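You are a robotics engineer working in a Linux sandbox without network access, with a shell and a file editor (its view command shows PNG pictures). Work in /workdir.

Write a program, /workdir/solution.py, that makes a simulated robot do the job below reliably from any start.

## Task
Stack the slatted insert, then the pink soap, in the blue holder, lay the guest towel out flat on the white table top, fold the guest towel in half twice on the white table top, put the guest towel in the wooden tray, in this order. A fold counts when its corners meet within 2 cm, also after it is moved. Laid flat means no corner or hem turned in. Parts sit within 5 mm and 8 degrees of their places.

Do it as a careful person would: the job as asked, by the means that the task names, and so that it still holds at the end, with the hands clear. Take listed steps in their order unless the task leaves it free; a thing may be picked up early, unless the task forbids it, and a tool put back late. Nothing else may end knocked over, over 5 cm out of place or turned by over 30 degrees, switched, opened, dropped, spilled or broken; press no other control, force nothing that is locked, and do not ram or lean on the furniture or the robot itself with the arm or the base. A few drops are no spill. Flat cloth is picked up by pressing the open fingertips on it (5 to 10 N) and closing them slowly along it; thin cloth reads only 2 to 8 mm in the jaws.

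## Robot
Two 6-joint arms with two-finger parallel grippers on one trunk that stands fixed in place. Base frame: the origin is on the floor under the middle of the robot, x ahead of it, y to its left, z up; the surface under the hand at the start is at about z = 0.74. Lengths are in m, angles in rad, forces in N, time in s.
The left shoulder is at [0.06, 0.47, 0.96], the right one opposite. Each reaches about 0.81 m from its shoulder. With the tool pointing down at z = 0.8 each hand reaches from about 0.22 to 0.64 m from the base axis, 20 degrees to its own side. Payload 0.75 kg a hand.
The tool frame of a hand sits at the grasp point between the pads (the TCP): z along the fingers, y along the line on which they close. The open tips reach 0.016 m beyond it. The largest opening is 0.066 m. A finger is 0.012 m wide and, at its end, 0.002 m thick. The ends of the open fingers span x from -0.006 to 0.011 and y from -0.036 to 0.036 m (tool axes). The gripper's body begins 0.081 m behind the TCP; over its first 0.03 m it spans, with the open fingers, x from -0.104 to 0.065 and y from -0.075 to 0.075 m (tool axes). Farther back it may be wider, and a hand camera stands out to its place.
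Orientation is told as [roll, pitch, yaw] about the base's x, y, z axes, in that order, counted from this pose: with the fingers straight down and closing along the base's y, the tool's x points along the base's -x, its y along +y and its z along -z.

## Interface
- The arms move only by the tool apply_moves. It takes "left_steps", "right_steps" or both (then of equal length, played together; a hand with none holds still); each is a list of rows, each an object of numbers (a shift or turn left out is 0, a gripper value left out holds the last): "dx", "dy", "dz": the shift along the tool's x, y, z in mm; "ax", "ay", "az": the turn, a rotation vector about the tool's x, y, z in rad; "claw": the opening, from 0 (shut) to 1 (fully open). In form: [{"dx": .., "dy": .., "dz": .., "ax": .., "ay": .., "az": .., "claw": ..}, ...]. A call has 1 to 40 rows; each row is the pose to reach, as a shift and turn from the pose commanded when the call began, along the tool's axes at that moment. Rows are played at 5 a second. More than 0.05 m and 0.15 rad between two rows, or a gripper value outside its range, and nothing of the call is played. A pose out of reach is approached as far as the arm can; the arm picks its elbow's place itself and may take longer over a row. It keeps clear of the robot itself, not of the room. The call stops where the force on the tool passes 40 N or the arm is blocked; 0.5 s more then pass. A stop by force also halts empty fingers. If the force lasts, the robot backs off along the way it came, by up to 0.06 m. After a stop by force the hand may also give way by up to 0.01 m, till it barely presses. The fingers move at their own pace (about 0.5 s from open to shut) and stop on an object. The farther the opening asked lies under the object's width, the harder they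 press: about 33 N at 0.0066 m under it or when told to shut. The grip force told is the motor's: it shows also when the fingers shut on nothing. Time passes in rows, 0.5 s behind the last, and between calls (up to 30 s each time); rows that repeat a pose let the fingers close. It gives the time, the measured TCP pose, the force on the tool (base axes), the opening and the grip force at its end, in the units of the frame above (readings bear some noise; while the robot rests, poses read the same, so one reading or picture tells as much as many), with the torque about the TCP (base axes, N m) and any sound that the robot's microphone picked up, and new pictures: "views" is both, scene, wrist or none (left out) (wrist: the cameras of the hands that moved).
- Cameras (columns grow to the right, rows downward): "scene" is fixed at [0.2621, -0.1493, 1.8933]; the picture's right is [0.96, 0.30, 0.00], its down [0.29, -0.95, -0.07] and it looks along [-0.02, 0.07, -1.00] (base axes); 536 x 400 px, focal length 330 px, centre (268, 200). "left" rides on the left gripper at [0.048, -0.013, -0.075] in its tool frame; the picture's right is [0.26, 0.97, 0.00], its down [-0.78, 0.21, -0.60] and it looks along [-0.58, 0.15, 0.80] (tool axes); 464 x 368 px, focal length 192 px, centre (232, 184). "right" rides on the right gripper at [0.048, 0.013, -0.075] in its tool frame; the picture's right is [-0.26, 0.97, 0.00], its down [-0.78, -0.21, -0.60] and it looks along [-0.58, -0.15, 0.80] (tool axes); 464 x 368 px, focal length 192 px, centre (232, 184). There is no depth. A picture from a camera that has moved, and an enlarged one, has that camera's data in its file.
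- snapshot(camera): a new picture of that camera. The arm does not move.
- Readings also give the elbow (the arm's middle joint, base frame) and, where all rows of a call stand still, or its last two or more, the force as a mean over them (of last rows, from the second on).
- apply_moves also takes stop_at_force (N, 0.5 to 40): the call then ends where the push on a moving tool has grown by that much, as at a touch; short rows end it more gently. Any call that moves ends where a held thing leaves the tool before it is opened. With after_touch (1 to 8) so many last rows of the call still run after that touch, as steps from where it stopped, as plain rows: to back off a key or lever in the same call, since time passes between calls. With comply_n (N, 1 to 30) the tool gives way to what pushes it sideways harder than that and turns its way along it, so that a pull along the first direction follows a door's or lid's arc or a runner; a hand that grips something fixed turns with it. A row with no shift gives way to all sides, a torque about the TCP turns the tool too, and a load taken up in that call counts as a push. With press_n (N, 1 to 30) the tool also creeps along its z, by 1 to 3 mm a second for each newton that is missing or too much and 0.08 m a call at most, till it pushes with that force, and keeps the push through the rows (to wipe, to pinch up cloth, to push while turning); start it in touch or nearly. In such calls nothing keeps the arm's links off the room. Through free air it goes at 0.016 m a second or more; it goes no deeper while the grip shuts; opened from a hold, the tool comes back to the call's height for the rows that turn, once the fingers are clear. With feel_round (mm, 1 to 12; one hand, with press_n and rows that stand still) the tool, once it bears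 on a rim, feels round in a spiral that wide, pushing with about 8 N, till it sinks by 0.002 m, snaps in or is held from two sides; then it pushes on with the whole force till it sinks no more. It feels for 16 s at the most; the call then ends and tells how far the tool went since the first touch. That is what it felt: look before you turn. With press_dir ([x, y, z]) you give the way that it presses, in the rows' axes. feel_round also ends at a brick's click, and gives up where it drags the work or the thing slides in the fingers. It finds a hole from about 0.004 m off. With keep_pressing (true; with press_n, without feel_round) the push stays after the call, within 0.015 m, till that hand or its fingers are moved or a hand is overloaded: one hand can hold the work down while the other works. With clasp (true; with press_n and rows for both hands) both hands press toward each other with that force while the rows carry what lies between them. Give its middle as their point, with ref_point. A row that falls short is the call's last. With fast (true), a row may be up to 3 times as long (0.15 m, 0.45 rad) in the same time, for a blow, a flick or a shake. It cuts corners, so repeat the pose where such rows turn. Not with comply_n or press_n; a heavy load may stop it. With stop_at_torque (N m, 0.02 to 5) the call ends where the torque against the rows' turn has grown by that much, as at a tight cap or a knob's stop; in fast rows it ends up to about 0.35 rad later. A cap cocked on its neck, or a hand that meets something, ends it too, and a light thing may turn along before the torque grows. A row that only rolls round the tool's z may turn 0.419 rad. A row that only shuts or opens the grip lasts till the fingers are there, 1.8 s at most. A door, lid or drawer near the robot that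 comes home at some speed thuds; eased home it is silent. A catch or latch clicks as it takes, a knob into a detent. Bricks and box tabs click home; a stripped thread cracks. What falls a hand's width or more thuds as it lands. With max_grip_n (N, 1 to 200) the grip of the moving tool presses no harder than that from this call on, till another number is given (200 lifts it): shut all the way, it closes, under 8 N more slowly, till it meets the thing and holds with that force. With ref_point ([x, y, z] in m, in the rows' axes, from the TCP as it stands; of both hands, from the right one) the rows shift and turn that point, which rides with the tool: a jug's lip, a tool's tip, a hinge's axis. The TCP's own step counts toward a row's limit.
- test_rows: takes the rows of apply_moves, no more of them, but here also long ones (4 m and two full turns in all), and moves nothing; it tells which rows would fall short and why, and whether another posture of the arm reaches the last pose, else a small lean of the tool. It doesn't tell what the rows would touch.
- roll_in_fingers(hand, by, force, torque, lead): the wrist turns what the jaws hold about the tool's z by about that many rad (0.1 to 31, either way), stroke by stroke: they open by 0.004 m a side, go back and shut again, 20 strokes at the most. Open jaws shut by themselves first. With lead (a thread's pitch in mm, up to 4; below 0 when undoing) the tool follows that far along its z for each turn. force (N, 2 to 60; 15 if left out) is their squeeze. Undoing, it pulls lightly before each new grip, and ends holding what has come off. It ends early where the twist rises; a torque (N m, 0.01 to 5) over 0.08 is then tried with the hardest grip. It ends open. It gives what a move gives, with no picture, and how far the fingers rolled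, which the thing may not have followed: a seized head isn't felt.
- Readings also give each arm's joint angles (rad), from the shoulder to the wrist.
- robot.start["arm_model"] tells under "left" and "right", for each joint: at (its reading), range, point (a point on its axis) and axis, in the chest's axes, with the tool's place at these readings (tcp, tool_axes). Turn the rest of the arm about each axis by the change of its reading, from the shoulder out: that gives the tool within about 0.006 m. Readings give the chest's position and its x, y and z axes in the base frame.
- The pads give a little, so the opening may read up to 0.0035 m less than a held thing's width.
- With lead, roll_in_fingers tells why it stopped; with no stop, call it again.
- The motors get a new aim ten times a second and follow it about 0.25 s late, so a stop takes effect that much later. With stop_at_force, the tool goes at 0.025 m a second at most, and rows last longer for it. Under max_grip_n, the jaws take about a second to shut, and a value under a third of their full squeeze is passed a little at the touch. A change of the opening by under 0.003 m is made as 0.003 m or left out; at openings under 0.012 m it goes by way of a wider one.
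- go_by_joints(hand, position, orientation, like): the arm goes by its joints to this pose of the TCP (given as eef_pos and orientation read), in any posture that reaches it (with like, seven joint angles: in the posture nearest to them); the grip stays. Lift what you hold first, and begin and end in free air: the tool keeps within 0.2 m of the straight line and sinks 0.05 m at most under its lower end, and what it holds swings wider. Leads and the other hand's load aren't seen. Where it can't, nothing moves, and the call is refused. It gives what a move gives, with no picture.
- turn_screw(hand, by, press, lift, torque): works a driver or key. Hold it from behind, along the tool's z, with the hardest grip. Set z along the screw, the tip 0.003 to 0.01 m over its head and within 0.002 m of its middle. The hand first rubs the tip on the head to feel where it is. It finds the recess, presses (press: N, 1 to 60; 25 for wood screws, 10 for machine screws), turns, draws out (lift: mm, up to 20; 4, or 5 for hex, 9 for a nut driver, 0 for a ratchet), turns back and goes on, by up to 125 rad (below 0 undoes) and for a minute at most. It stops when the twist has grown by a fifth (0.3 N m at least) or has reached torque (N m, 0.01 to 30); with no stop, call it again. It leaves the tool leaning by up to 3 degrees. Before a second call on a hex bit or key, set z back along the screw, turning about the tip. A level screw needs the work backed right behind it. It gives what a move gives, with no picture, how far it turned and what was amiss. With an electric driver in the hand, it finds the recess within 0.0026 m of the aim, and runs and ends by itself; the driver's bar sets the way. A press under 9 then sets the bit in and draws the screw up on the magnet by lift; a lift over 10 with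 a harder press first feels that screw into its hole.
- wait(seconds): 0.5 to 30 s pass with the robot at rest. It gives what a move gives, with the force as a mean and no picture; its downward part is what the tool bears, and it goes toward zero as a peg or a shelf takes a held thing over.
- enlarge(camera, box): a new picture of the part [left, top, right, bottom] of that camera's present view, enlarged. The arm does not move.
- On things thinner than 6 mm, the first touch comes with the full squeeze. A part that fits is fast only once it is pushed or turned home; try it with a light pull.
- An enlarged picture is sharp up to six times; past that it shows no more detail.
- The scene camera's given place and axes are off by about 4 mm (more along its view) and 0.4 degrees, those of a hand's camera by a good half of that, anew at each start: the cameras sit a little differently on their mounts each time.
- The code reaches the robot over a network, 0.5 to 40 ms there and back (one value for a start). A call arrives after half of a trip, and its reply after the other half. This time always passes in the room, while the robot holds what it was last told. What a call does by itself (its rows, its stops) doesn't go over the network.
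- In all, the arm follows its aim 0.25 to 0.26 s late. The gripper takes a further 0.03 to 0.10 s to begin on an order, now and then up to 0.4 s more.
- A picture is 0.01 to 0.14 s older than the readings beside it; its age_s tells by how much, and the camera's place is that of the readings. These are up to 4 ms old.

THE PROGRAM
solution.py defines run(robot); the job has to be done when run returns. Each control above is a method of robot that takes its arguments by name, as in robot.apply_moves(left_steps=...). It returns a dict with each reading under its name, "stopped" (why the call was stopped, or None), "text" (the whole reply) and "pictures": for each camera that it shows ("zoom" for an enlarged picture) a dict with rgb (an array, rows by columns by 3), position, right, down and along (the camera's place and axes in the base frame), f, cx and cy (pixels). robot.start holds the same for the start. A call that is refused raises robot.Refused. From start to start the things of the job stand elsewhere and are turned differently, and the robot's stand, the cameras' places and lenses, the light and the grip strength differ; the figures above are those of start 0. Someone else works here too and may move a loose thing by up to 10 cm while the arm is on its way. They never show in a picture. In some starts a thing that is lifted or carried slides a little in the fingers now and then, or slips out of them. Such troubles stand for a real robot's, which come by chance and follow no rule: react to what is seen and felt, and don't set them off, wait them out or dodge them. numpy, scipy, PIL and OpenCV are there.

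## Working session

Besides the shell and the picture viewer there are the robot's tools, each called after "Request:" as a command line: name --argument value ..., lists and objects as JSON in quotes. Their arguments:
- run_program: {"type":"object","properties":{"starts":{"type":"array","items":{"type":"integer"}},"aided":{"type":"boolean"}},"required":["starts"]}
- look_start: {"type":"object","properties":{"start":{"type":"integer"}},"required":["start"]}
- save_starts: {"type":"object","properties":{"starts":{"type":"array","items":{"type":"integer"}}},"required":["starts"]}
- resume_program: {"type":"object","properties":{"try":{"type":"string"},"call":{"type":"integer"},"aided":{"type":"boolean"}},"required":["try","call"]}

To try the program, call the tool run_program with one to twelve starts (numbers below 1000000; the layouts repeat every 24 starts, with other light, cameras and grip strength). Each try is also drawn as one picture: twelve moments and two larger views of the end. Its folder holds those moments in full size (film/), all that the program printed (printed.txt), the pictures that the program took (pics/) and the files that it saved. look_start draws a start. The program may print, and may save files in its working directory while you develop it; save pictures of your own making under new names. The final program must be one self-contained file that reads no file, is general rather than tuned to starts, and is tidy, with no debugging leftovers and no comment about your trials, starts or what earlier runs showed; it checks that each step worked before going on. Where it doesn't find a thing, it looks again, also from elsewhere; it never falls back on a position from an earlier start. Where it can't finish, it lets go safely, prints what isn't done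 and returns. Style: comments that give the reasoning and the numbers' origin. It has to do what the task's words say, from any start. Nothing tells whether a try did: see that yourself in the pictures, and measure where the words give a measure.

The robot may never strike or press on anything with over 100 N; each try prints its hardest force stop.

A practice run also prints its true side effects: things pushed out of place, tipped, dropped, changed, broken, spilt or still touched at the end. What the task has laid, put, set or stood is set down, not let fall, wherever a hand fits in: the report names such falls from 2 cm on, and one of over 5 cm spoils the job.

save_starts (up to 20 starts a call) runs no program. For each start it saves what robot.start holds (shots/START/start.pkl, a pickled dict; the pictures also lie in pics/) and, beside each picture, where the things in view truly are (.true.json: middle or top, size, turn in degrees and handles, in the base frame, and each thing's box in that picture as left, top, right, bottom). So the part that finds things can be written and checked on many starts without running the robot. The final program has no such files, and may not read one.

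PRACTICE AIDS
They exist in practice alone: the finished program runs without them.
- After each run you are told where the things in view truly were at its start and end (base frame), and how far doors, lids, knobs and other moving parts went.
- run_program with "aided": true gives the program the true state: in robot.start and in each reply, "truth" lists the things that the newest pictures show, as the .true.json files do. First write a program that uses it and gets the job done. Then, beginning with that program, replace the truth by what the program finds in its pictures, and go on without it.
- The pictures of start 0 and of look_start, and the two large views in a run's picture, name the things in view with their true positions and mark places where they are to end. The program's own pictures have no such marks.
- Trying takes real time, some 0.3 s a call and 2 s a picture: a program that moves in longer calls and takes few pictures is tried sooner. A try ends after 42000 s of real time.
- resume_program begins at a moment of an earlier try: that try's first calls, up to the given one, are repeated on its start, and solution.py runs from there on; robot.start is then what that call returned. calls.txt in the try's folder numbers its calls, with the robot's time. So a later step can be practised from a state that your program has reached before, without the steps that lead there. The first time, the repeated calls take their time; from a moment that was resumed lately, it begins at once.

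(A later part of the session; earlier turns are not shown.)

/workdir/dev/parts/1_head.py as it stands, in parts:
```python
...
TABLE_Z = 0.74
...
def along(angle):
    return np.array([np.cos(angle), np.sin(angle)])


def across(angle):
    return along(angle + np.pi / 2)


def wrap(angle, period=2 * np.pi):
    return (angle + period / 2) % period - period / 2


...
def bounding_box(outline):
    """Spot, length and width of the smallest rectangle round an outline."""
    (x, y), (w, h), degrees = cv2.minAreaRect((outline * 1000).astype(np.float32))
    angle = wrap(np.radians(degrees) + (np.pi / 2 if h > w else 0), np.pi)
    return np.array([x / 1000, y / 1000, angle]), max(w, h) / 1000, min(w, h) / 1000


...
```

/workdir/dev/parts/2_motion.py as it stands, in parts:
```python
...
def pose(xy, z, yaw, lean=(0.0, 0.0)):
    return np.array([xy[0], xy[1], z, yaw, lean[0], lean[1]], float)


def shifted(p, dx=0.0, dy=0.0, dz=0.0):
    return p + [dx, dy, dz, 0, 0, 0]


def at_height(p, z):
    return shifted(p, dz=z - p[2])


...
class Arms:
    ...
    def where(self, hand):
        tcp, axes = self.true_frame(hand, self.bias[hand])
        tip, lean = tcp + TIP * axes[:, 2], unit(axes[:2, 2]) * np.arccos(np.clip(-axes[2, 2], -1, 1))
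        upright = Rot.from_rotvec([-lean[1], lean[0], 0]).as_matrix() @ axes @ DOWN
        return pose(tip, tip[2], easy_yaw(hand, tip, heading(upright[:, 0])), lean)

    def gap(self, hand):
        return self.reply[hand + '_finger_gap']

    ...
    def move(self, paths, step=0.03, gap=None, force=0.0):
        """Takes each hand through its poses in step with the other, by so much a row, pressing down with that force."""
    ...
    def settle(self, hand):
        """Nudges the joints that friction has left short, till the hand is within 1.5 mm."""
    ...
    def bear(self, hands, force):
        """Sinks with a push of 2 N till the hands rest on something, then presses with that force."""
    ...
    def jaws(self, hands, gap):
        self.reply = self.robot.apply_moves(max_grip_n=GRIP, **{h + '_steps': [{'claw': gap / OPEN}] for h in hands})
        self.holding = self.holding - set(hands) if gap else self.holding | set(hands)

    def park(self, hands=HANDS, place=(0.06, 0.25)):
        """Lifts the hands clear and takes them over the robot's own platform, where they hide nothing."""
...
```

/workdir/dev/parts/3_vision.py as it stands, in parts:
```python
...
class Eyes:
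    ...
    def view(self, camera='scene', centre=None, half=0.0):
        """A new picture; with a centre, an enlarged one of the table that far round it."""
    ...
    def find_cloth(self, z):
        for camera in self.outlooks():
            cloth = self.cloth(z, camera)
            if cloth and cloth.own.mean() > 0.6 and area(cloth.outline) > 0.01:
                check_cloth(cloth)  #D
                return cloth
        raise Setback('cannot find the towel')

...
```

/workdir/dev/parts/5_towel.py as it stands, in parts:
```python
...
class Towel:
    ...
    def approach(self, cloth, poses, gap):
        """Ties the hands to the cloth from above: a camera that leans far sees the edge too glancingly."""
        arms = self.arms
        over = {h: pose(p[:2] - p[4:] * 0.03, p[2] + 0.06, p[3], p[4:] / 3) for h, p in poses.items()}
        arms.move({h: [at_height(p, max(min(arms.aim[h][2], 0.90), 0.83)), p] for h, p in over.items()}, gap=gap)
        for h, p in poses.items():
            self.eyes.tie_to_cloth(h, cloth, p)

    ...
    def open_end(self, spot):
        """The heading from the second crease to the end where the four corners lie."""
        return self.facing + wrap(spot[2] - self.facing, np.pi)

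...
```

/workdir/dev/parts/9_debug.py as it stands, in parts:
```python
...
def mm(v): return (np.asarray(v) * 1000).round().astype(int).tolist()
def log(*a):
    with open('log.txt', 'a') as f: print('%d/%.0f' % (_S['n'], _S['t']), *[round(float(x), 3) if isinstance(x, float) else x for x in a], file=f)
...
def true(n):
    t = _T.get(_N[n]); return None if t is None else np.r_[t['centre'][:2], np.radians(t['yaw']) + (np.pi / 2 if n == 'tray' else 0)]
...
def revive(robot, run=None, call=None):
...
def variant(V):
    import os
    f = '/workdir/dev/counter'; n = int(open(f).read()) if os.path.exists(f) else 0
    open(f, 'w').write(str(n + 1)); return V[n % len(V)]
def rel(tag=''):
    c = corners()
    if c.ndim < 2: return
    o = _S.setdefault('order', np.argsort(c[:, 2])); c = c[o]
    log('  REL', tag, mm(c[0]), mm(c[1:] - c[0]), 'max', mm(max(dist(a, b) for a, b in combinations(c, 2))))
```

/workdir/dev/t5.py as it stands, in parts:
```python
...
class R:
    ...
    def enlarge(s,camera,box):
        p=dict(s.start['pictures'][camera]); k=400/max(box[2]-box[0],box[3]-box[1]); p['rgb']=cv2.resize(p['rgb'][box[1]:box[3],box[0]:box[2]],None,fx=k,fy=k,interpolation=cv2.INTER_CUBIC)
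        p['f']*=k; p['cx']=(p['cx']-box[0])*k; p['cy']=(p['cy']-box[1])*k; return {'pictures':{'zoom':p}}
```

```bash
cd /workdir && cat dev/parts/5_towel.py
```

```text
# ------------------------------------------------------------------ the towel

Tip = namedtuple('Tip', 'xy inward angle')
HALF_SPAN = 0.185  # of the hands on a long side: taut enough to hang flat, and too slack to draw a ridge in the hem
CORNER_DEPTH = 0.015  # a pinch nearer to the corner loses it, a deeper one leaves a kink


def tips(cloth):
    """The corners of an outline that are sharper than 115 degrees, judged over 25 mm to either side."""
    outline = cloth.outline
    back, ahead = np.roll(outline, 12, 0) - outline, np.roll(outline, -12, 0) - outline
    angles = np.arctan2(cross(ahead, back), np.sum(ahead * back, 1)) % (2 * np.pi)
    sharpest = np.min([np.roll(angles, k) for k in range(-12, 13)], 0)
    return [Tip(outline[k], heading(ahead[k]) + angles[k] / 2, angles[k])
            for k in np.flatnonzero((angles == sharpest) & (angles < 2.0))]


def hem_contrast(cloth, a, b):
    """How clearly an edge shows along the middle of the way from a to about b, where it shows least."""
    share, normal = np.linspace(0.3, 0.7, 30)[:, None], across(heading(b - a))
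    bows, skews = (g.reshape(-1, 1, 1) for g in np.meshgrid(np.linspace(-0.012, 0.012, 9), np.linspace(-0.03, 0.03, 21)))
    lines = a + share * (b - a) + (4 * share * (1 - share) * bows + share * skews) * normal
    light = [cloth.view.sample(cloth.view.light, lines + normal * side, cloth.z) for side in (-0.003, 0, 0.003)]
    return np.nan_to_num(np.ptp(np.reshape(light, (3, -1, 6, 5)).mean(3), axis=0)).min(1).max()


def lies_flat(cloth):
    """Whether the outline is the whole rectangle: full in area, with no side short and no corner missing."""
    corners = quadrangle(cloth.outline)
    sides = np.linalg.norm(np.roll(corners, -1, 0) - corners, axis=1)
    missing = cKDTree(cloth.outline).query(corners)[0]
    log('  sides', mm(sides), mm(missing))  #D
    return (area(cloth.outline) > 0.96 * TOWEL_LENGTH * TOWEL_WIDTH and missing.max() < 0.010 and
            np.all(sides > np.tile([TOWEL_LENGTH - 0.018, TOWEL_WIDTH - 0.008], 2)))


def lies_folded(cloth, folds):
    """Whether the outline has the size of so many clean folds. Corners that miss each other add
    half of the miss to the size across the crease, and all of it to the size along the crease."""
    _, length, width = bounding_box(cloth.outline)
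    least, most = {1: ((0.385, 0.125), (0.416, 0.150)), 2: ((0.180, 0.125), (0.210, 0.158))}[folds]
    return least[0] < length < most[0] and least[1] < width < most[1] and area(cloth.outline) > 0.85 * length * width


def creasing_pose(xy, z, way, lean):
    """Wide open along a way and leaning into it, with the rear fingertip, which is the lower one, at that place."""
    half = OPEN / 2 + 0.002
    return pose(xy + along(way) * half * np.cos(lean), z + half * np.sin(lean), way - np.pi / 2, along(way) * lean)


class Towel:
    """Spreads, folds and stows the towel. It is worked with its long sides along y, where both hands reach it."""

    def __init__(self, arms, eyes):
        self.arms, self.eyes = arms, eyes
        self.tray = eyes.find(['tray'], ['tray'])['tray']
        self.middle = max(shell('tray', self.tray, 0)[:, 1].max() + TOWEL_LENGTH / 2 + 0.03, 0.0)
        self.near = max(0.255, eyes.near_edge + 0.012)  # nearer than that, the grippers would meet the robot's platform
        self.stack = None  # where the holder stands
        self.last_held = None
        self.folds = 0
        self.facing = 0.0  # about where the open end of the twice folded towel points
        log('zone', self.middle, self.near, eyes.left_edge)  #D

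    def needs(self, holder, slack=0.0):
        """Whether a holder at that spot would be in the way of the fingers round the flat towel, or of the towel drawn to the left."""
        x, y, _ = shell('holder', holder, 0).min(0) + slack
        return x < (self.near + 0.33 if y < self.middle + 0.26 else 0.52)

    def sight_tray(self):
        """Ties the right hand to the map by the tray, from two sides, as cloth is too vague for a first tie."""
        self.tray = self.eyes.find(['tray'], ['tray'])['tray']
        near_end = self.tray[:2] - along(wrap(self.tray[2], np.pi)) * 0.09
        for yaw in (0.0, 1.6):
            self.eyes.hover(RIGHT, pose(near_end, 0, yaw), 'tray', self.tray, height=0.13)
        return True

    def leaning_forward(self, hand, p):
        """The pose, leaning as far as the reach asks in the one way that keeps the fingertips level; or None."""
        leaned = (p + np.r_[0, 0, 0, 0, along(p[3]) * lean] for lean in np.arange(0, 0.7, 0.05))
        return next((q for q in leaned if reachable(hand, shifted(q, *-self.arms.bias[hand][6:]))), None)

    def pinching_pose(self, hand, tip):
        """Front towards the cloth, closing across the corner; where the reach asks for it, the hand
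        turns away from its shoulder by up to 0.8 rad. None if that is not enough."""
        xy = tip.xy + along(tip.inward) * CORNER_DEPTH
        out = azimuth(hand, xy)
        if xy[0] < 0.24 or dist(xy, self.stack) < 0.09:
            return None
        yaws = out + np.linspace(np.clip(wrap(tip.inward - out), -2.7, 2.7), 0, 20)
        poses = (self.leaning_forward(hand, pose(xy, TABLE_Z, yaw)) for yaw in yaws if abs(wrap(yaw - tip.inward)) < 0.8)
        return next((p for p in poses if p is not None), None)

    def approach(self, cloth, poses, gap):
        """Ties the hands to the cloth from above: a camera that leans far sees the edge too glancingly."""
        arms = self.arms
        over = {h: pose(p[:2] - p[4:] * 0.03, p[2] + 0.06, p[3], p[4:] / 3) for h, p in poses.items()}
        arms.move({h: [at_height(p, max(min(arms.aim[h][2], 0.90), 0.83)), p] for h, p in over.items()}, gap=gap)
        for h, p in poses.items():
            self.eyes.tie_to_cloth(h, cloth, p)

    def pinch(self, cloth, poses, layers=1):
        """Presses the open fingertips down, closes them, and makes sure that they hold cloth. A second
        layer comes along only with the full opening and a press that keeps it from sliding under the first."""
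        arms, (gap, force, least) = self.arms, (0.059, 6.0, 0.0015) if layers == 1 else (OPEN, 12.0, 0.007)
        self.approach(cloth, poses, gap)
        arms.move({h: shifted(p, dz=0.03) for h, p in poses.items()}, step=0.015)
        arms.move({h: shifted(p, dz=0.007 + 0.011 * np.linalg.norm(p[4:])) for h, p in poses.items()}, step=0.005)
        arms.bear(poses, force)
        log('  pinch', *[(h[0], mm(p), mm(arms.where(h) - p)[:3], arms.reply[h + '_contact_force'][2]) for h, p in poses.items()])  #D
        arms.jaws(poses, 0.0)
        arms.move({h: shifted(arms.aim[h], dz=0.02) for h in poses}, step=0.01)
        log('  gaps', mm([arms.gap(h) * 10 for h in poses]))  #D
        if any(arms.gap(h) < least for h in poses):
            raise Setback('the pinch did not take the cloth')

    def abreast(self, path, toe, half=HALF_SPAN):
        """Takes both hands side by side through some (x, z), their fronts turned inward by toe."""
        self.arms.move({h: [pose([x, self.middle + half * SIDE[h]], z, -toe * SIDE[h]) for x, z in path] for h in HANDS})

    def release(self, hands=HANDS):
        arms, hands = self.arms, sorted(self.arms.holding & set(hands))
        self.last_held = np.mean([arms.aim[h][:2] for h in hands], 0)
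        arms.move({h: at_height(arms.aim[h], min(arms.aim[h][2], 0.775)) for h in hands}, step=0.01)
        arms.jaws(hands, 0.04)
        arms.move({h: shifted(arms.aim[h], dz=0.04) for h in hands}, step=0.01)

    def join_in(self, hand, choose):
        """While one hand holds on, the other pinches the tip that choose finds in a new picture. False if there is none."""
        for _ in range(3):
            self.arms.park([hand])
            cloth = self.eyes.cloth(TABLE_Z + LAYER)
            check_cloth(cloth)  #D
            tip = cloth and choose(cloth)
            p = tip and self.pinching_pose(hand, tip)
            if p is None:
                break
            with suppress(Setback):
                self.pinch(cloth, {hand: p})
                return True
            self.arms.jaws([hand], OPEN)
        return False

    def take_diagonal(self, cloth):
        """Hangs the towel from a tip and draws it along the table. What trails last is a true corner, and if it lies
        a diagonal away (0.48, less the pinch and some slack), so is the held tip: then the right hand takes it too."""
        arms, middle = self.arms, cloth.outline.mean(0)
        away_from = middle if self.last_held is None else self.last_held
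        found = sorted(tips(cloth), key=lambda tip: -dist(tip.xy, away_from))
        choices = ((h, self.pinching_pose(h, tip)) for h in HANDS for tip in found + [Tip(middle, azimuth(h, middle), 0)])
        hand, p = next(((h, p) for h, p in choices if p is not None), (None, None))
        if hand is None:
            raise Setback('the towel is out of reach')
        self.last_held = p[:2]
        self.pinch(cloth, {hand: p})
        if hand == RIGHT:  # it can only bring the towel over to the left hand
            arms.move({RIGHT: [pose(p, 1.25, 1.2), pose([0.34, 0.0], 1.25, 1.2), pose([0.36, 0.16], 0.79, 1.2)]})
            return False
        path = [(0.34, 0.10, 1.25), (0.32, -0.11, 1.25), (0.32, -0.11, 1.22), (0.35, 0.12, 1.06), (0.39, 0.44, 0.80)]
        arms.move({LEFT: [pose((p[:2] + middle) / 2, 1.05, (p[3] - np.pi / 2) / 2)] + [pose(q, q[2], -np.pi / 2) for q in path]})

        def tail(drawn):
            tip = min(tips(drawn), key=lambda t: t.xy[1], default=None)
            log('  span', tip and (mm(dist(tip.xy, arms.aim[LEFT])), mm(tip.xy), mm(tip.angle)))  #D
            return tip if tip and dist(tip.xy, arms.aim[LEFT]) > 0.44 else None

        return self.join_in(RIGHT, tail)

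    def top_peak(self, cloth, hands):
        """Of the two corners that show when the diagonal is laid out, the one on the upper flap, and the hand nearer to it.
        Its long hem shows all the way to the other hand; lifting the lower flap instead would drape the upper one over it."""
        best = 0.065, None, None  # the weave alone gives up to 0.055
        for hand in hands:
            partner = self.arms.aim[OTHER[hand]][:2]
            for tip in tips(cloth):
                if abs(dist(tip.xy, partner) - TOWEL_LENGTH + 0.02) < 0.025 and abs(tip.xy[0] - partner[0]) > 0.13:
                    contrast = hem_contrast(cloth, tip.xy, partner)
                    log('  peak', hand, mm(tip.xy), mm(dist(tip.xy, partner)), mm(tip.angle), contrast, self.pinching_pose(hand, tip) is not None)  #D
                    if contrast > best[0] and tip.angle < 1.9:
                        best = contrast, hand, tip
        return best[1:]

    def take_long_side(self):
        """Goes from a hold on the diagonal to one on a long side. The lays start with a nearly level stretch
        that brushes the hanging corners back; laying the other way brings the other flap to the top."""
        inward = [(0.45, 1.08), (0.56, 1.06), (0.56, 0.97), (0.51, 0.915), (0.39, 0.895), (0.265, 0.775)]
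        outward = [(0.33, 1.08), (0.26, 1.06), (0.26, 0.97), (0.30, 0.915), (0.39, 0.90), (0.52, 0.775)]
        for path in (inward, outward) * 2:
            self.abreast([(x + self.near - 0.255, z) for x, z in path], np.pi / 2, half=0.222)
            cloth = self.eyes.cloth(TABLE_Z + LAYER)
            check_cloth(cloth)  #D
            hand, tip = self.top_peak(cloth, HANDS) if cloth else (None, None)
            if tip and self.pinching_pose(hand, tip) is not None:
                self.release([hand])
                return self.join_in(hand, lambda laid: self.top_peak(laid, [hand])[1])
        return False

    def lay_out(self, inward):
        """Hangs the towel from the long side that the hands hold, and draws it onto the table behind them."""
        path = [(0.18, 0.95), (0.29, 1.04), (0.29, 1.04), (0.29, 0.99), (0.16, 0.94), (0.02, 0.77), (0.01, 0.752)]
        if inward:
            self.abreast([(self.near + x, z) for x, z in path], np.pi / 4)
        else:
            self.abreast([(self.near + 0.28 - x, z) for x, z in path], 3 * np.pi / 4)

    def side_to_lay_from(self, cloth):
        """For a towel that is nearly open: pinching poses for a long side with two clean corners, and whether it is the near
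        one. What was just held is the likelier to be curled, so the other is preferred, unless its hem is tucked under."""
        choices, middle = [], cloth.outline.mean(0)
        full_width = bounding_box(cloth.outline)[2] > TOWEL_WIDTH - 0.008
        for a, b in combinations(sorted(tips(cloth), key=lambda tip: -tip.xy[1]), 2):
            centre = (a.xy + b.xy) / 2
            if abs(dist(a.xy, b.xy) - TOWEL_LENGTH + 0.008) < 0.018 and dist(centre, middle) > 0.08 and a.xy[1] - b.xy[1] > 0.25:
                poses = {LEFT: self.pinching_pose(LEFT, a), RIGHT: self.pinching_pose(RIGHT, b)}
                log('  pair', mm(a.xy), mm(b.xy), mm(dist(a.xy, b.xy)), a.angle, b.angle, [p is not None for p in poses.values()])  #D
                if all(p is not None for p in poses.values()):
                    fresh = self.last_held is None or dist(centre, self.last_held) > 0.1
                    choices.append((fresh == full_width, poses, centre[0] < middle[0]))
        return max(choices, key=lambda choice: choice[0], default=(0, None, None))[1:]

    def spread(self, cloth):
        poses, near = self.side_to_lay_from(cloth) if area(cloth.outline) > 0.72 * TOWEL_LENGTH * TOWEL_WIDTH else (None, None)
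        if poses:
            self.pinch(cloth, poses)
            self.lay_out(inward=near)
        elif self.take_diagonal(cloth) and self.take_long_side():
            self.lay_out(inward=True)
        self.release()

    def far_corners(self, cloth):
        _, _, right, left = quadrangle(cloth.outline)
        back = heading(right - left) - np.pi / 2
        poses = {h: self.pinching_pose(h, Tip(xy, back + SIDE[h] * np.pi / 4, 0)) for h, xy in zip(HANDS, (left, right))}
        return poses if all(p is not None for p in poses.values()) else None

    def corner_ahead(self, hand):
        """The corner of the lower layer, which a hand's camera sees just beyond the corner that the hand holds."""
        view, aim = self.eyes.view(hand), self.arms.aim[hand]
        edge = np.vstack(view.contours('towel') + [np.zeros((0, 2))])
        seen = view.ground(edge, TABLE_Z + LAYER) - aim[:2]
        seen = seen[(seen[:, 0] > 0.005) & (np.linalg.norm(seen, axis=1) < 0.15)]
        if len(seen) < 20:
            raise Setback('the lower layer does not show')
        return aim[:2] + seen[np.argmax(seen @ [1, SIDE[hand]])]

    def fold_lengthwise(self, cloth, poses):
        """Lifts the far side, lays the lower half down as it hangs, and doubles back over it. A side that is
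        simply turned over rolls its hem and springs out by 4 cm; this way the hem stays flat."""
        arms, toe = self.arms, 1.9
        self.pinch(cloth, poses)
        self.abreast([(0.48, 0.82), (0.42, 1.03), (0.50, 1.03)], toe)
        arms.robot.wait(seconds=1)  # till it hangs still
        self.abreast([(0.50, 1.01), (0.38, 0.95), (0.335, 0.89), (0.345, 0.85), (0.38, 0.825), (0.41, 0.81)], toe)
        lower = {h: self.corner_ahead(h) for h in HANDS}
        log('  lower', mm(list(lower.values())), mm(corners()))  #D
        # The held corners stick out 10 mm. The second fold will draw the upper layer 7 mm to the left, so it is laid to the right.
        middle = (lower[LEFT][1] + lower[RIGHT][1]) / 2 - 0.007
        arms.move({h: [pose([lower[h][0] - 0.008, middle + HALF_SPAN * SIDE[h]], z, -toe * SIDE[h]) for z in (0.785, 0.756)]
                   for h in HANDS}, step=0.01)
        self.release()

    def fold_across(self, cloth):
        """Pinches both layers at the middle of the strip's left end, draws the strip to where the left hand
        reaches its other end too, and turns it over like a page, the hand pitching along with the cloth."""
        arms = self.arms
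        near_left, near_right, far_right, far_left = quadrangle(cloth.outline)
        left, right = (near_left + far_left) / 2, (near_right + far_right) / 2
        way = heading(right - left)

        def on_strip(end, ahead, z, pitch):  # 6 mm to the free side, which is the flatter one
            return pose(end + along(way) * ahead + across(way) * 0.006, z, way, along(way) * pitch)

        self.pinch(cloth, {LEFT: on_strip(left, 0.018, TABLE_Z + 0.006, 0.8)}, layers=2)
        way, right = -np.pi / 2, np.array([0.39, 0.11])
        arms.move({LEFT: [on_strip(left, -0.03, 0.78, 0.7), on_strip(right, -0.34, 0.86, 0.4)]})
        drawn = self.eyes.cloth(cloth.z)
        check_cloth(drawn)  #D
        if drawn is None:
            raise Setback('the strip does not show')
        near_left, near_right, far_right, far_left = quadrangle(drawn.outline[drawn.outline[:, 1] < drawn.outline[:, 1].min() + 0.12])
        right, way = (near_right + far_right) / 2, heading(far_right - near_right) - np.pi / 2
        log('  end', mm(right), way, arms.gap(LEFT))  #D
        # Let go 35 mm short, the pleat between the fingers springs open and the end lands on the other.
        arms.move({LEFT: [on_strip(right, *stage) for stage in
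                          ((-0.30, 0.88, 0.3), (-0.20, 0.89, -0.2), (-0.12, 0.86, -0.5), (-0.035, 0.79, -0.65))]})
        arms.jaws([LEFT], OPEN)
        arms.move({LEFT: on_strip(right, 0.0, 0.84, -0.45)}, step=0.01)
        arms.move({LEFT: on_strip(right, -0.03, 0.92, 0.0)})

    def shove(self, hand, cloth, goal):
        """Slides and turns the folded towel under 3 N from the open fingertips; its layers cling together and keep their places."""
        arms, spot = self.arms, bounding_box(cloth.outline)[0]
        turn = wrap(goal[2] - self.open_end(spot))
        yaw = azimuth(hand, spot) - turn / 2
        self.approach(cloth, {hand: pose(spot, TABLE_Z + 0.02, yaw)}, OPEN)
        arms.move({hand: pose(spot, TABLE_Z + 0.028, yaw)}, step=0.006)
        arms.bear([hand], 3.0)
        arms.move({hand: pose(goal, arms.aim[hand][2], yaw + turn)}, step=0.008, force=3.0)
        self.facing = goal[2]
        arms.move({hand: shifted(arms.aim[hand], dz=0.05)}, step=0.015)

    def open_end(self, spot):
        """The heading from the second crease to the end where the four corners lie."""
        return self.facing + wrap(spot[2] - self.facing, np.pi)

    def carry(self, cloth):
        """Gathers the creased long side into a pleat and draws the towel low over the tray's rim; lifted clear, it would sag.
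        One finger stands on the table against the crease, the other on the towel. Its 20 N make all four layers move as
        one, so none is left with slack that the drawing would pull out."""
        arms, (spot, _, width) = self.arms, bounding_box(cloth.outline)
        end = self.open_end(spot)
        way = end + np.pi / 2
        crease = spot[:2] - along(way) * width / 2 + along(end) * 0.015  # the open end drags more
        against = self.leaning_forward(RIGHT, creasing_pose(crease + along(way) * _S.get('s0', 0.0), TABLE_Z + 0.004, way, _S.get('lean', 0.08)))
        if against is None:
            raise Setback('the folded towel is out of reach')
        self.approach(cloth, {RIGHT: shifted(against, dz=0.015)}, OPEN)
        arms.move({RIGHT: shifted(against, dz=0.02)}, step=0.008)
        arms.settle(RIGHT)
        arms.move({RIGHT: shifted(against, dz=0.008)}, step=0.004)
        arms.bear([RIGHT], 20.0)
        log('  at', mm(arms.where(RIGHT) - against), arms.reply['right_contact_force'])  #D
        arms.jaws([RIGHT], 0.0)
        log('  clamp', arms.gap(RIGHT) * 1000)  #D
        if arms.gap(RIGHT) < 0.016:  # the whole pleat reads 22 mm
            arms.jaws([RIGHT], OPEN)
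            raise Setback('the jaws did not take all four layers')
        arms.move({RIGHT: at_height(against, 0.805)}, step=0.015)
        log('  clamp', arms.gap(RIGHT) * 1000)  #D
        self.tray = self.eyes.survey('scene', ['tray']).get('tray', self.tray)  # it may have been moved meanwhile
        axis = wrap(self.tray[2], np.pi)

        def over_tray(leftward, z):
            return pose(self.tray[:2] + along(axis) * 0.015 + across(axis) * leftward, z, axis, across(axis) * 0.14)

        arms.move({RIGHT: [over_tray(0.17, 0.805), over_tray(0.0, 0.80), over_tray(-0.028, 0.772)]}, step=0.013)
        arms.jaws([RIGHT], OPEN)
        arms.move({RIGHT: [over_tray(-0.055, 0.795), over_tray(-0.075, 0.88)]}, step=0.015)

    def step(self):
        """Takes the next step that the towel's look calls for. True once it is seen to lie folded in the tray."""
        cloth = self.eyes.find_cloth(TABLE_Z + LAYER * (1 + self.folds))
        flat = lies_flat(cloth)
        if self.folds and not lies_folded(cloth, self.folds):
            self.folds = 0
        if self.folds == 2:
            return self.stow(cloth)
        poses = flat and self.far_corners(cloth)
        if self.folds == 1:
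            self.fold_across(cloth)
            self.folds, self.facing = 2, -np.pi / 2
        elif poses:
            self.fold_lengthwise(cloth, poses)
            self.folds = 1
        else:
            self.spread(cloth)
        return False

    def stow(self, cloth):
        self.tray = self.eyes.find(['tray'], ['tray'])['tray']
        spot, axis = bounding_box(cloth.outline)[0], wrap(self.tray[2], np.pi)
        extent = abs((cloth.outline - self.tray[:2]) @ np.array([along(axis), across(axis)]).T).max(0)
        log('  extent', mm(extent), mm(wrap(spot[2] - axis, np.pi)))  #D
        if np.all(extent < np.array(SHAPES['tray'][:2]) / 2 - 0.006):  # inside its 6 mm walls
            return True
        # Both hands reach the start of the carry, and it is far enough from the tray for the towel to be turned there.
        start = np.r_[0.40, max(0.02, self.tray[1] + (0.22 + (0.40 - self.tray[0]) * np.sin(axis)) / np.cos(axis)), axis / 2]
        beside = (spot - self.tray)[:2] @ across(axis)
        if abs(beside) < 0.07:
            self.shove(RIGHT, cloth, np.r_[self.tray[:2], axis])
        elif abs(wrap(self.open_end(spot) - start[2])) > 0.4 or spot[1] > start[1] + 0.03 or beside < 0.19:
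            self.shove(LEFT if spot[1] > 0 else RIGHT, cloth, start)
        else:
            self.carry(cloth)
        return False
```

```bash
cd /workdir && cat dev/parts/6_main.py dev/parts/9_debug.py; cat dev/build.py dev/x4.py dev/x5.py dev/go.sh dev/many.sh dev/lg.sh
```

```text
def persist(arms, step, tries):
    """Repeats a step till it sees its work done."""
    for _ in range(tries):
        try:
            if step():
                return True
        except (Setback, arms.robot.Refused) as setback:
            print('Setback:', setback)
            log('SETBACK', setback)  #D
            arms.let_go()
    return False


def run(robot):
    robot = spy(robot)  #D
    arms = Arms(robot)
    eyes = Eyes(arms)
    towel = Towel(arms, eyes)
    stack = Stack(arms, eyes, towel)
    _S.update(arms=arms, objs=[eyes, towel, stack])  #D
    if persist(arms, lambda: stack.seat('insert'), 8) and persist(arms, lambda: stack.seat('soap'), 8):
        report()
        persist(arms, towel.sight_tray, 2)
        print('towel', persist(arms, towel.step, 10))
        print('home', persist(arms, stack.bring_home, 3))
    report()
import pickle as _pk
np.set_printoptions(precision=3, suppress=True, linewidth=200)
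_T, _S = {}, {'t': 0, 'n': 0}
_N = {'holder': 'soap holder', 'insert': 'slatted insert', 'soap': 'guest soap', 'tray': 'wooden tray'}
def mm(v): return (np.asarray(v) * 1000).round().astype(int).tolist()
def log(*a):
    with open('log.txt', 'a') as f: print('%d/%.0f' % (_S['n'], _S['t']), *[round(float(x), 3) if isinstance(x, float) else x for x in a], file=f)
class spy:
    def __init__(s, r): s.r = r; s.start = r.start; s.Refused = r.Refused
    def __getattr__(s, k):
        def f(**a):
            z = getattr(s.r, k)(**a); _S['n'] += 1; _S['t'] = z.get('time_s', _S['t']); _T.update({t['name']: t for t in z.get('truth') or []})
            for c, p in (z.get('pictures') or {}).items():
                q = {k: v for k, v in p.items() if k != 'rgb'}; q['png'] = cv2.imencode('.jpg', np.asarray(p['rgb'])[..., ::-1], [1, 95])[1]; q['truth'] = z.get('truth')
                with open('pics.pkl', 'ab') as o: _pk.dump((_S['n'], a.get('camera', c), c == 'zoom', q), o)
            a_ = _S.get('arms')
            if a_ and k == 'snapshot':
                with open('state.pkl', 'ab') as o: _pk.dump((_S['n'], {k: v for k, v in vars(a_).items() if k not in ('robot', 'reply')}, [{k: v for k, v in vars(x).items() if k not in ('robot', 'arms', 'eyes', 'towel', 'whole', 'grid')} for x in _S.get('objs', [])]), o)
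            return z
        return f
def true(n):
    t = _T.get(_N[n]); return None if t is None else np.r_[t['centre'][:2], np.radians(t['yaw']) + (np.pi / 2 if n == 'tray' else 0)]
def check(camera, best):
    log('survey', camera, *['%s %s %.2f%s' % (n[0], mm(s), sc, '' if true(n) is None else ' e%s' % mm(np.r_[s[:2] - true(n)[:2], wrap(s[2] - true(n)[2], np.pi)])) for n, (s, sc) in best.items()])
def report():
    if true('holder') is not None:
        print('t%.0f' % _S['t'], *['%s %s z%.3f' % (n, mm(mismatch(true(n), true('holder'))), _T[_N[n]]['centre'][2]) for n in ('insert', 'soap') if true(n) is not None])
def check_cloth(c):
    t = _T.get('guest towel')
    if c: log('cloth', area(c.outline) / TOWEL_LENGTH / TOWEL_WIDTH, mm(bounding_box(c.outline)[0]), mm(bounding_box(c.outline)[1:]), *([] if t is None else ['TRUE', t.get('lies_open'), mm(t['own_corners'])]))
def revive(robot, run=None, call=None):
    robot = spy(robot); arms = Arms(robot); p = Arms.park; Arms.park = lambda *a, **k: None
    eyes = Eyes(arms); Arms.park = p; towel = Towel.__new__(Towel); towel.arms, towel.eyes = arms, eyes; stack = Stack(arms, eyes, towel)
    if run:
        with open(f'/workdir/runs/{run}/state.pkl', 'rb') as f:
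            while True:
                n, a, objs = _pk.load(f)
                if n == call: break
        vars(arms).update(a)
        for x, o in zip((eyes, towel, stack), objs): vars(x).update(o)
        _S['n'] += call
    _S.update(arms=arms, objs=[eyes, towel, stack]); return arms, eyes, towel, stack
def corners(): return np.array(_T['guest towel']['own_corners']) if 'guest towel' in _T else np.zeros(1)
def variant(V):
    import os
    f = '/workdir/dev/counter'; n = int(open(f).read()) if os.path.exists(f) else 0
    open(f, 'w').write(str(n + 1)); return V[n % len(V)]
def rel(tag=''):
    c = corners()
    if c.ndim < 2: return
    o = _S.setdefault('order', np.argsort(c[:, 2])); c = c[o]
    log('  REL', tag, mm(c[0]), mm(c[1:] - c[0]), 'max', mm(max(dist(a, b) for a, b in combinations(c, 2))))
import sys,glob,re
final=len(sys.argv)>1 and sys.argv[1]=='final'
src='\n\n'.join(open(f).read() for f in sorted(glob.glob('/workdir/dev/parts/[1-8]_*.py')))
if final: src=''.join(l for l in src.splitlines(True) if not l.rstrip().endswith('#D'))
else:
    src+='\n\n'+open('/workdir/dev/parts/9_debug.py').read()
    for f in sys.argv[1:]: src+='\n\n'+open(f).read()
open('/workdir/solution.py','w').write(src); compile(src,'s','exec'); print(len(src.splitlines()),'lines')
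V = [(0, .12, -.014, 20, .015), (0, .08, .004, 20, .015), (1, .12, -.006, 20, .015), (1, .08, .008, 20, .015)]
def run(robot):
    q, lean, s0, x, off = v = variant(V); log(v); R = RIGHT; mode, op = 'P', OPEN
    arms, eyes, towel, stack = revive(robot, *[('110_start6', 386), ('100_start6', 412)][q])
    cloth = eyes.find_cloth(TABLE_Z + .015); rel()
    def tell(t, pic=True):
        arms.robot.enlarge(camera=R, box=[120, 60, 340, 230]) if pic else arms.robot.snapshot(camera='scene'); rel(t + ' g%.1f' % (arms.gap(R) * 1000))
    spot, _, width = bounding_box(cloth.outline); end = towel.open_end(spot); way = end + np.pi / 2; u = along(way)
    crease = spot[:2] - u * width / 2 + along(end) * off
    def S(s, z, gap): half = gap / 2 + .002; return pose(crease + u * (s + half * np.cos(lean)), z + half * np.sin(lean), way - np.pi / 2, u * lean)
    out = S(-.012 if mode == 'S' else s0, TABLE_Z + (.005 if mode == 'S' else .02), op)
    arms.move({R: pose(out, 0.92, out[3], out[4:] / 3)})
    towel.approach(cloth, {R: out}, op)
    arms.move({R: shifted(out, dz=.025)}, step=.015); arms.move({R: out}, step=0.006); arms.settle(R)
    if mode == 'S':
        arms.bear([R], 0.5); z = TABLE_Z + .005 + arms.aim[R][2] - out[2]
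        arms.move({R: S(x, z, op)}, step=0.005); tell('in')
        if op < .06:
            for g in (.038, .026, .016): arms.move({R: S(x, z + .002, g)}, step=0.003, gap=g)
    else:
        arms.bear([R], x); tell('in')
    arms.jaws([R], 0.); tell('shut')
    tray = towel.tray; axis = wrap(tray[2], np.pi); square = axis + np.pi / 2
    def T(a, b, z, t): return pose(tray[:2] + along(axis) * a + across(axis) * (b + (.015 if mode == 'P' else 0)), z, t - np.pi / 2, along(t) * lean)
    zc = .805
    arms.move({R: [at_height(arms.aim[R], zc), T(off, .16, zc, square)]}, step=.015); tell('drag')
    arms.move({R: [T(off, -.02, zc - .005, square), T(off, -.05, .772, square)]}, step=.012)
    arms.jaws([R], .035 if mode == 'S' else op)
    arms.move({R: [T(off, -.08, .795, square), T(off, -.10, .88, square)]}, step=.015)
    arms.park(); eyes.view(); eyes.view('scene', tray, .19); rel('end')
V = [(q, s) for q in (0, 1) for s in (-.006, .003, .012)]
def run(robot):
    q, _S['s0'] = v = variant(V); log(v); _S['lean'] = .07
    arms, eyes, towel, stack = revive(robot, *[('120_start6', 404), ('122_start6', 431)][q]); stack.borrowed = True
    eyes.view(); rel(); persist(arms, towel.step, 1); rel()
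    if v == V[0]: print(persist(arms, stack.bring_home, 2))
#!/bin/bash
# go.sh run call [tries] : build a program that goes on with the towel from a snapshot call
cat > /workdir/dev/x_go.py <<F
def run(robot):
    arms, eyes, towel, stack = revive(robot, '$1', $2)
    ${4:-pass}
    print('towel', persist(arms, towel.step, ${3:-8}))
    check_cloth(eyes.find_cloth(TABLE_Z + LAYER * (1 + towel.folds)))
F
cd /workdir; python3 dev/build.py dev/x_go.py
#!/bin/bash
# many.sh from to cols scale [exclude]: logs and the last COLS zoom pictures of runs from..to
cd /workdir; for r in $(seq $1 $2); do dev/lg.sh "$r*" "${5:-cloth|tie . True}"; done
python3 - $@ <<'F'
import sys; sys.path.insert(0,'/workdir/dev'); from pp import *
a,b,c=map(int,sys.argv[1:4]); ims=[]
for r in range(a,b+1):
    P=[q for q in load(f'{r}_*') if q['zoom']][-c:]
    ims+=[cv2.resize(bgr(q,f'{r}:'),(int(q['rgb'].shape[1]*340/q['rgb'].shape[0]),340)) for q in P]+[np.zeros((9,9,3),np.uint8)]*(c-len(P))
tile(ims,c if c>2 else 4,float(sys.argv[4]))
F
#!/bin/bash
# lg.sh run [exclude] [width]: towel part of a log
f=$(ls /workdir/runs/$1/log.txt)
(grep -q 'sees tray' $f && sed -n '/sees tray/,$p' $f || cat $f) | grep -v -E "${2:-tie . True|sees|sides|pinch \(|survey scene t|pair}" | sed -E 's/, /,/g; s/\],\[/ /g; s/  +/ /g' | cut -c1-${3:-170}
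```

```bash
cd /workdir && cat dev/t8.py dev/pp.py dev/ed.py; nproc; free -g | head -2; python3 - <<'E'
import json,glob
f=sorted(glob.glob('shots/6/pics/*scene*.true.json'))[0]
print(open(f).read()[:3000])
E
```

```text
import sys,json,glob,time; sys.path.insert(0,'/workdir')
from solution import *
H=[(48,13,-152,52,0),(61,38,-10,67,.06),(51,-7,-22,52,0),(63,22,-28,67,.11),(52,14,-73,57,0),(70,30,30,62,0),(53,17,62,52,0),(51,13,-113,52,0),(55,16,-109,47,0),(68,23,64,72,.04),(49,28,-95,62,.13),(54,25,157,52,.02),(53,11,-58,52,0),(48,24,-171,62,.08),(57,23,33,62,.12),(58,30,10,67,.15),(64,11,-110,57,.01),(50,11,142,67,.09),(68,42,-29,62,0),(49,21,-1,62,.07),(61,22,-166,57,0),(70,22,16,67,.02),(52,-2,-122,62,.02),(47,17,-134,47,0)]
class O: pass
for i,(x,y,a,le,mid) in enumerate(H):
    e=O(); e.left_edge=le/100-.01; xs,ys=np.arange(0.1,0.85,0.01),np.arange(-0.4,0.9,0.01); e.grid=np.dstack(np.meshgrid(xs,ys,indexing='ij')); e.clutter=lambda:np.array([[0.,0.]])
    t=Towel.__new__(Towel); t.middle=mid; t.near=.255; s=Stack(None,e,t); s.home=np.array([x/100,y/100,wrap(np.radians(a),np.pi)])
    t0=time.time(); b=s.berth(s.home); c,P,g=plan_push(b,s.home,e.left_edge)
    print(i,mm(s.home),'berth',mm(b[:2]),'turn %.1f cost %.1f gap %.3f yaw %.1f %.1f'%(b[2]-s.home[2],c,g,P[0][3],P[-1][3]),all(reachable(LEFT,p) for p in P),'%.1fs'%(time.time()-t0))
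import pickle,sys,glob,cv2,numpy as np
def load(run):
    d=glob.glob(f'/workdir/runs/{run}')[0]; out=[]
    with open(d+'/pics.pkl','rb') as f:
        while True:
            try: n,c,z,q=pickle.load(f)
            except EOFError: break
            q['rgb']=cv2.imdecode(q['png'],1)[...,::-1]; q['n']=n; q['cam']=c; q['zoom']=z; out.append(q)
    return out
def tile(ims,cols,scale,out='/workdir/m1.png'):
    ims=[cv2.resize(i,None,fx=scale,fy=scale,interpolation=cv2.INTER_AREA) for i in ims]; h=max(i.shape[0] for i in ims); w=max(i.shape[1] for i in ims)
    M=np.zeros((h*((len(ims)+cols-1)//cols),w*cols,3),np.uint8)
    for k,i in enumerate(ims): M[k//cols*h:k//cols*h+i.shape[0],k%cols*w:k%cols*w+i.shape[1]]=i
    cv2.imwrite(out,M)
def bgr(q,tag=''):
    im=np.ascontiguousarray(q['rgb'][...,::-1]); cv2.putText(im,tag+str(q['n']),(4,24),0,.8,(0,255,255),2); return im
if __name__=='__main__':  # pp.py cols scale run:n,n,n run:n-n ...
    ims=[]
    for a in sys.argv[3:]:
        r,ns=a.split(':'); P=load(r.replace('s','_start'))
        for n in ns.split(','):
            k=n.rstrip('zw'); lo,hi=(k.split('-')*2)[:2]
            ims+=[bgr(q,r.split('s')[1]+':') for q in P if int(lo)<=q['n']<=int(hi) and (n[-1]!='z' or q['zoom']) and (n[-1]!='w' or q['cam']!='scene')]
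    tile(ims,int(sys.argv[1]),float(sys.argv[2]))
def sub(f,*pairs):
    import glob
    f=glob.glob(f'/workdir/dev/parts/{f}_*.py')[0]; s=open(f).read()
    for a,b in zip(pairs[::2],pairs[1::2]):
        if '…' in a:
            p,q=a.split('…'); assert s.count(p)==1,(s.count(p),p); i=s.index(p); j=s.index(q,i+len(p)) if q else len(s); s=s[:i]+b+s[j:]
        else:
            assert s.count(a)==1,(s.count(a),a); s=s.replace(a,b)
    open(f,'w').write(s)
2
               total        used        free      shared  buff/cache   available
Mem:               3           0           3           0           0           3
{"time_s": 0.0, "things": [{"name": "soap holder", "centre": [0.526, 0.171, 0.748], "size": [0.092, 0.066, 0.016], "yaw": 62.0, "tilt": 0, "foot_top_z": [0.74, 0.756], "box": [316, 111, 342, 143]}, {"name": "slatted insert", "centre": [0.624, 0.336, 0.748], "size": [0.074, 0.05, 0.017], "yaw": 39.0, "tilt": 0, "foot_top_z": [0.74, 0.757], "box": [333, 59, 359, 85]}, {"name": "guest soap", "centre": [0.545, -0.054, 0.753], "size": [0.07, 0.045, 0.026], "yaw": -126.0, "tilt": 0, "foot_top_z": [0.74, 0.766], "box": [345, 182, 366, 207]}, {"name": "guest towel", "centre": [0.297, 0.215, 0.758], "corners": [[0.371, 0.322, 0.743], [0.26, 0.348, 0.755], [0.262, 0.113, 0.745], [0.359, 0.044, 0.743]], "top_z": 0.8, "own_corners": [[0.284, 0.311, 0.743], [0.249, 0.185, 0.743], [0.359, 0.044, 0.743], [0.371, 0.322, 0.743]], "lies_open": 0.34, "box": [221, 93, 288, 178]}, {"name": "white table top", "top": [0.52, -0.12, 0.74], "size": [1.28, 0.7], "yaw": -90.0}, {"name": "towel tray", "top": [0.433, -0.378, 0.746], "size": [0.178, 0.313], "yaw": -89.0}, {"name": "wooden tray", "centre": [0.433, -0.378, 0.751], "size": [0.19, 0.325, 0.022], "yaw": -89.0, "tilt": 0, "foot_top_z":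 [0.74, 0.762], "box": [285, 266, 413, 361]}]}
```

```bash
cd /workdir
cat > dev/x6.py <<'E'
V = [(q, .9, x) for q in (0, 1) for x in (.004, .010, .016)]
def run(robot):
    q, lean, x = v = variant(V); log(v); R = RIGHT; op, off = .05, .015
    arms, eyes, towel, stack = revive(robot, *[('120_start6', 404), ('122_start6', 431)][q])
    cloth = eyes.find_cloth(TABLE_Z + .015); rel()
    def tell(t, pic=True):
        arms.robot.enlarge(camera=R, box=[120, 60, 340, 230]) if pic else arms.robot.snapshot(camera='scene'); rel(t + ' g%.1f' % (arms.gap(R) * 1000))
    spot, _, width = bounding_box(cloth.outline); end = towel.open_end(spot); way = end + np.pi / 2; u = along(way)
    crease = spot[:2] - u * width / 2 + along(end) * off
    def S(s, z, gap): half = gap / 2 + .002; return pose(crease + u * (s + half * np.cos(lean)), z + half * np.sin(lean), way - np.pi / 2, u * lean)
    out = S(-.012, TABLE_Z + .005, op)
    arms.move({R: pose(out, 0.92, out[3], out[4:] / 3)})
    towel.approach(cloth, {R: out}, op)
    arms.move({R: shifted(out, dz=.025)}, step=.015); arms.move({R: out}, step=0.006); arms.settle(R)
    arms.bear([R], 0.5); z = TABLE_Z + .005 + arms.aim[R][2] - out[2]; log('  z', mm(z - TABLE_Z), mm(arms.where(R) - out)); tell('out')
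    arms.move({R: S(x, z, op)}, step=0.005); log('  at', mm(arms.where(R) - arms.aim[R])); tell('in')
    for g in (.038, .026, .016): arms.move({R: S(x, z + .002, g)}, step=0.003, gap=g)
    arms.jaws([R], 0.); tell('shut')
    tray = towel.tray; axis = wrap(tray[2], np.pi); square = axis + np.pi / 2
    def T(a, b, z, t): return pose(tray[:2] + along(axis) * a + across(axis) * b, z, t - np.pi / 2, along(t) * lean)
    zc = .805
    arms.move({R: [at_height(arms.aim[R], zc), T(off, .16, zc, square)]}, step=.015); tell('drag')
    arms.move({R: [T(off, -.02, zc - .005, square), T(off, -.05, .772, square)]}, step=.012)
    arms.jaws([R], .035)
    arms.move({R: [T(off, -.08, .795, square), T(off, -.10, .88, square)]}, step=.015)
    arms.park(); eyes.view(); eyes.view('scene', tray, .19); rel('end')
E
echo 0 > dev/counter; python3 dev/build.py dev/x6.py
```

```text
1327 lines
```

Request:
resume_program --try "120_start6" --call 404 --aided true

```text
start 6: the program ran to its end; ended at 603 s after 31 calls; force stops 0; side effects: none; picture: runs/129_start6/film.png
truly, at the start (base frame, m): soap holder middle [0.526, 0.171, 0.748], turned 62.0 degrees; slatted insert middle [0.624, 0.336, 0.748], turned 39.0 degrees; guest soap middle [0.545, -0.054, 0.753], turned -126.0 degrees; guest towel middle [0.297, 0.215, 0.758], its own corners [[0.284, 0.311, 0.743], [0.249, 0.185, 0.743], [0.359, 0.044, 0.743], [0.371, 0.322, 0.743]], 34% lying open; white table top top [0.52, -0.12, 0.74], turned -90.0 degrees; towel tray top [0.433, -0.378, 0.746], turned -89.0 degrees; wooden tray middle [0.433, -0.378, 0.751], turned -89.0 degrees
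truly, at the end (base frame, m): soap holder middle [0.566, 0.427, 0.748], turned 63.0 degrees; slatted insert middle [0.566, 0.427, 0.754], turned 63.0 degrees; guest soap middle [0.566, 0.426, 0.776], turned 63.0 degrees; guest towel middle [0.44, -0.362, 0.761], its own corners [[0.535, -0.297, 0.752], [0.536, -0.304, 0.765], [0.544, -0.308, 0.76], [0.538, -0.314, 0.755]], 27% lying open; white table top top [0.52, -0.12, 0.74], turned -90.0 degrees; towel tray top [0.433, -0.378, 0.746], turned -89.0 degrees
```

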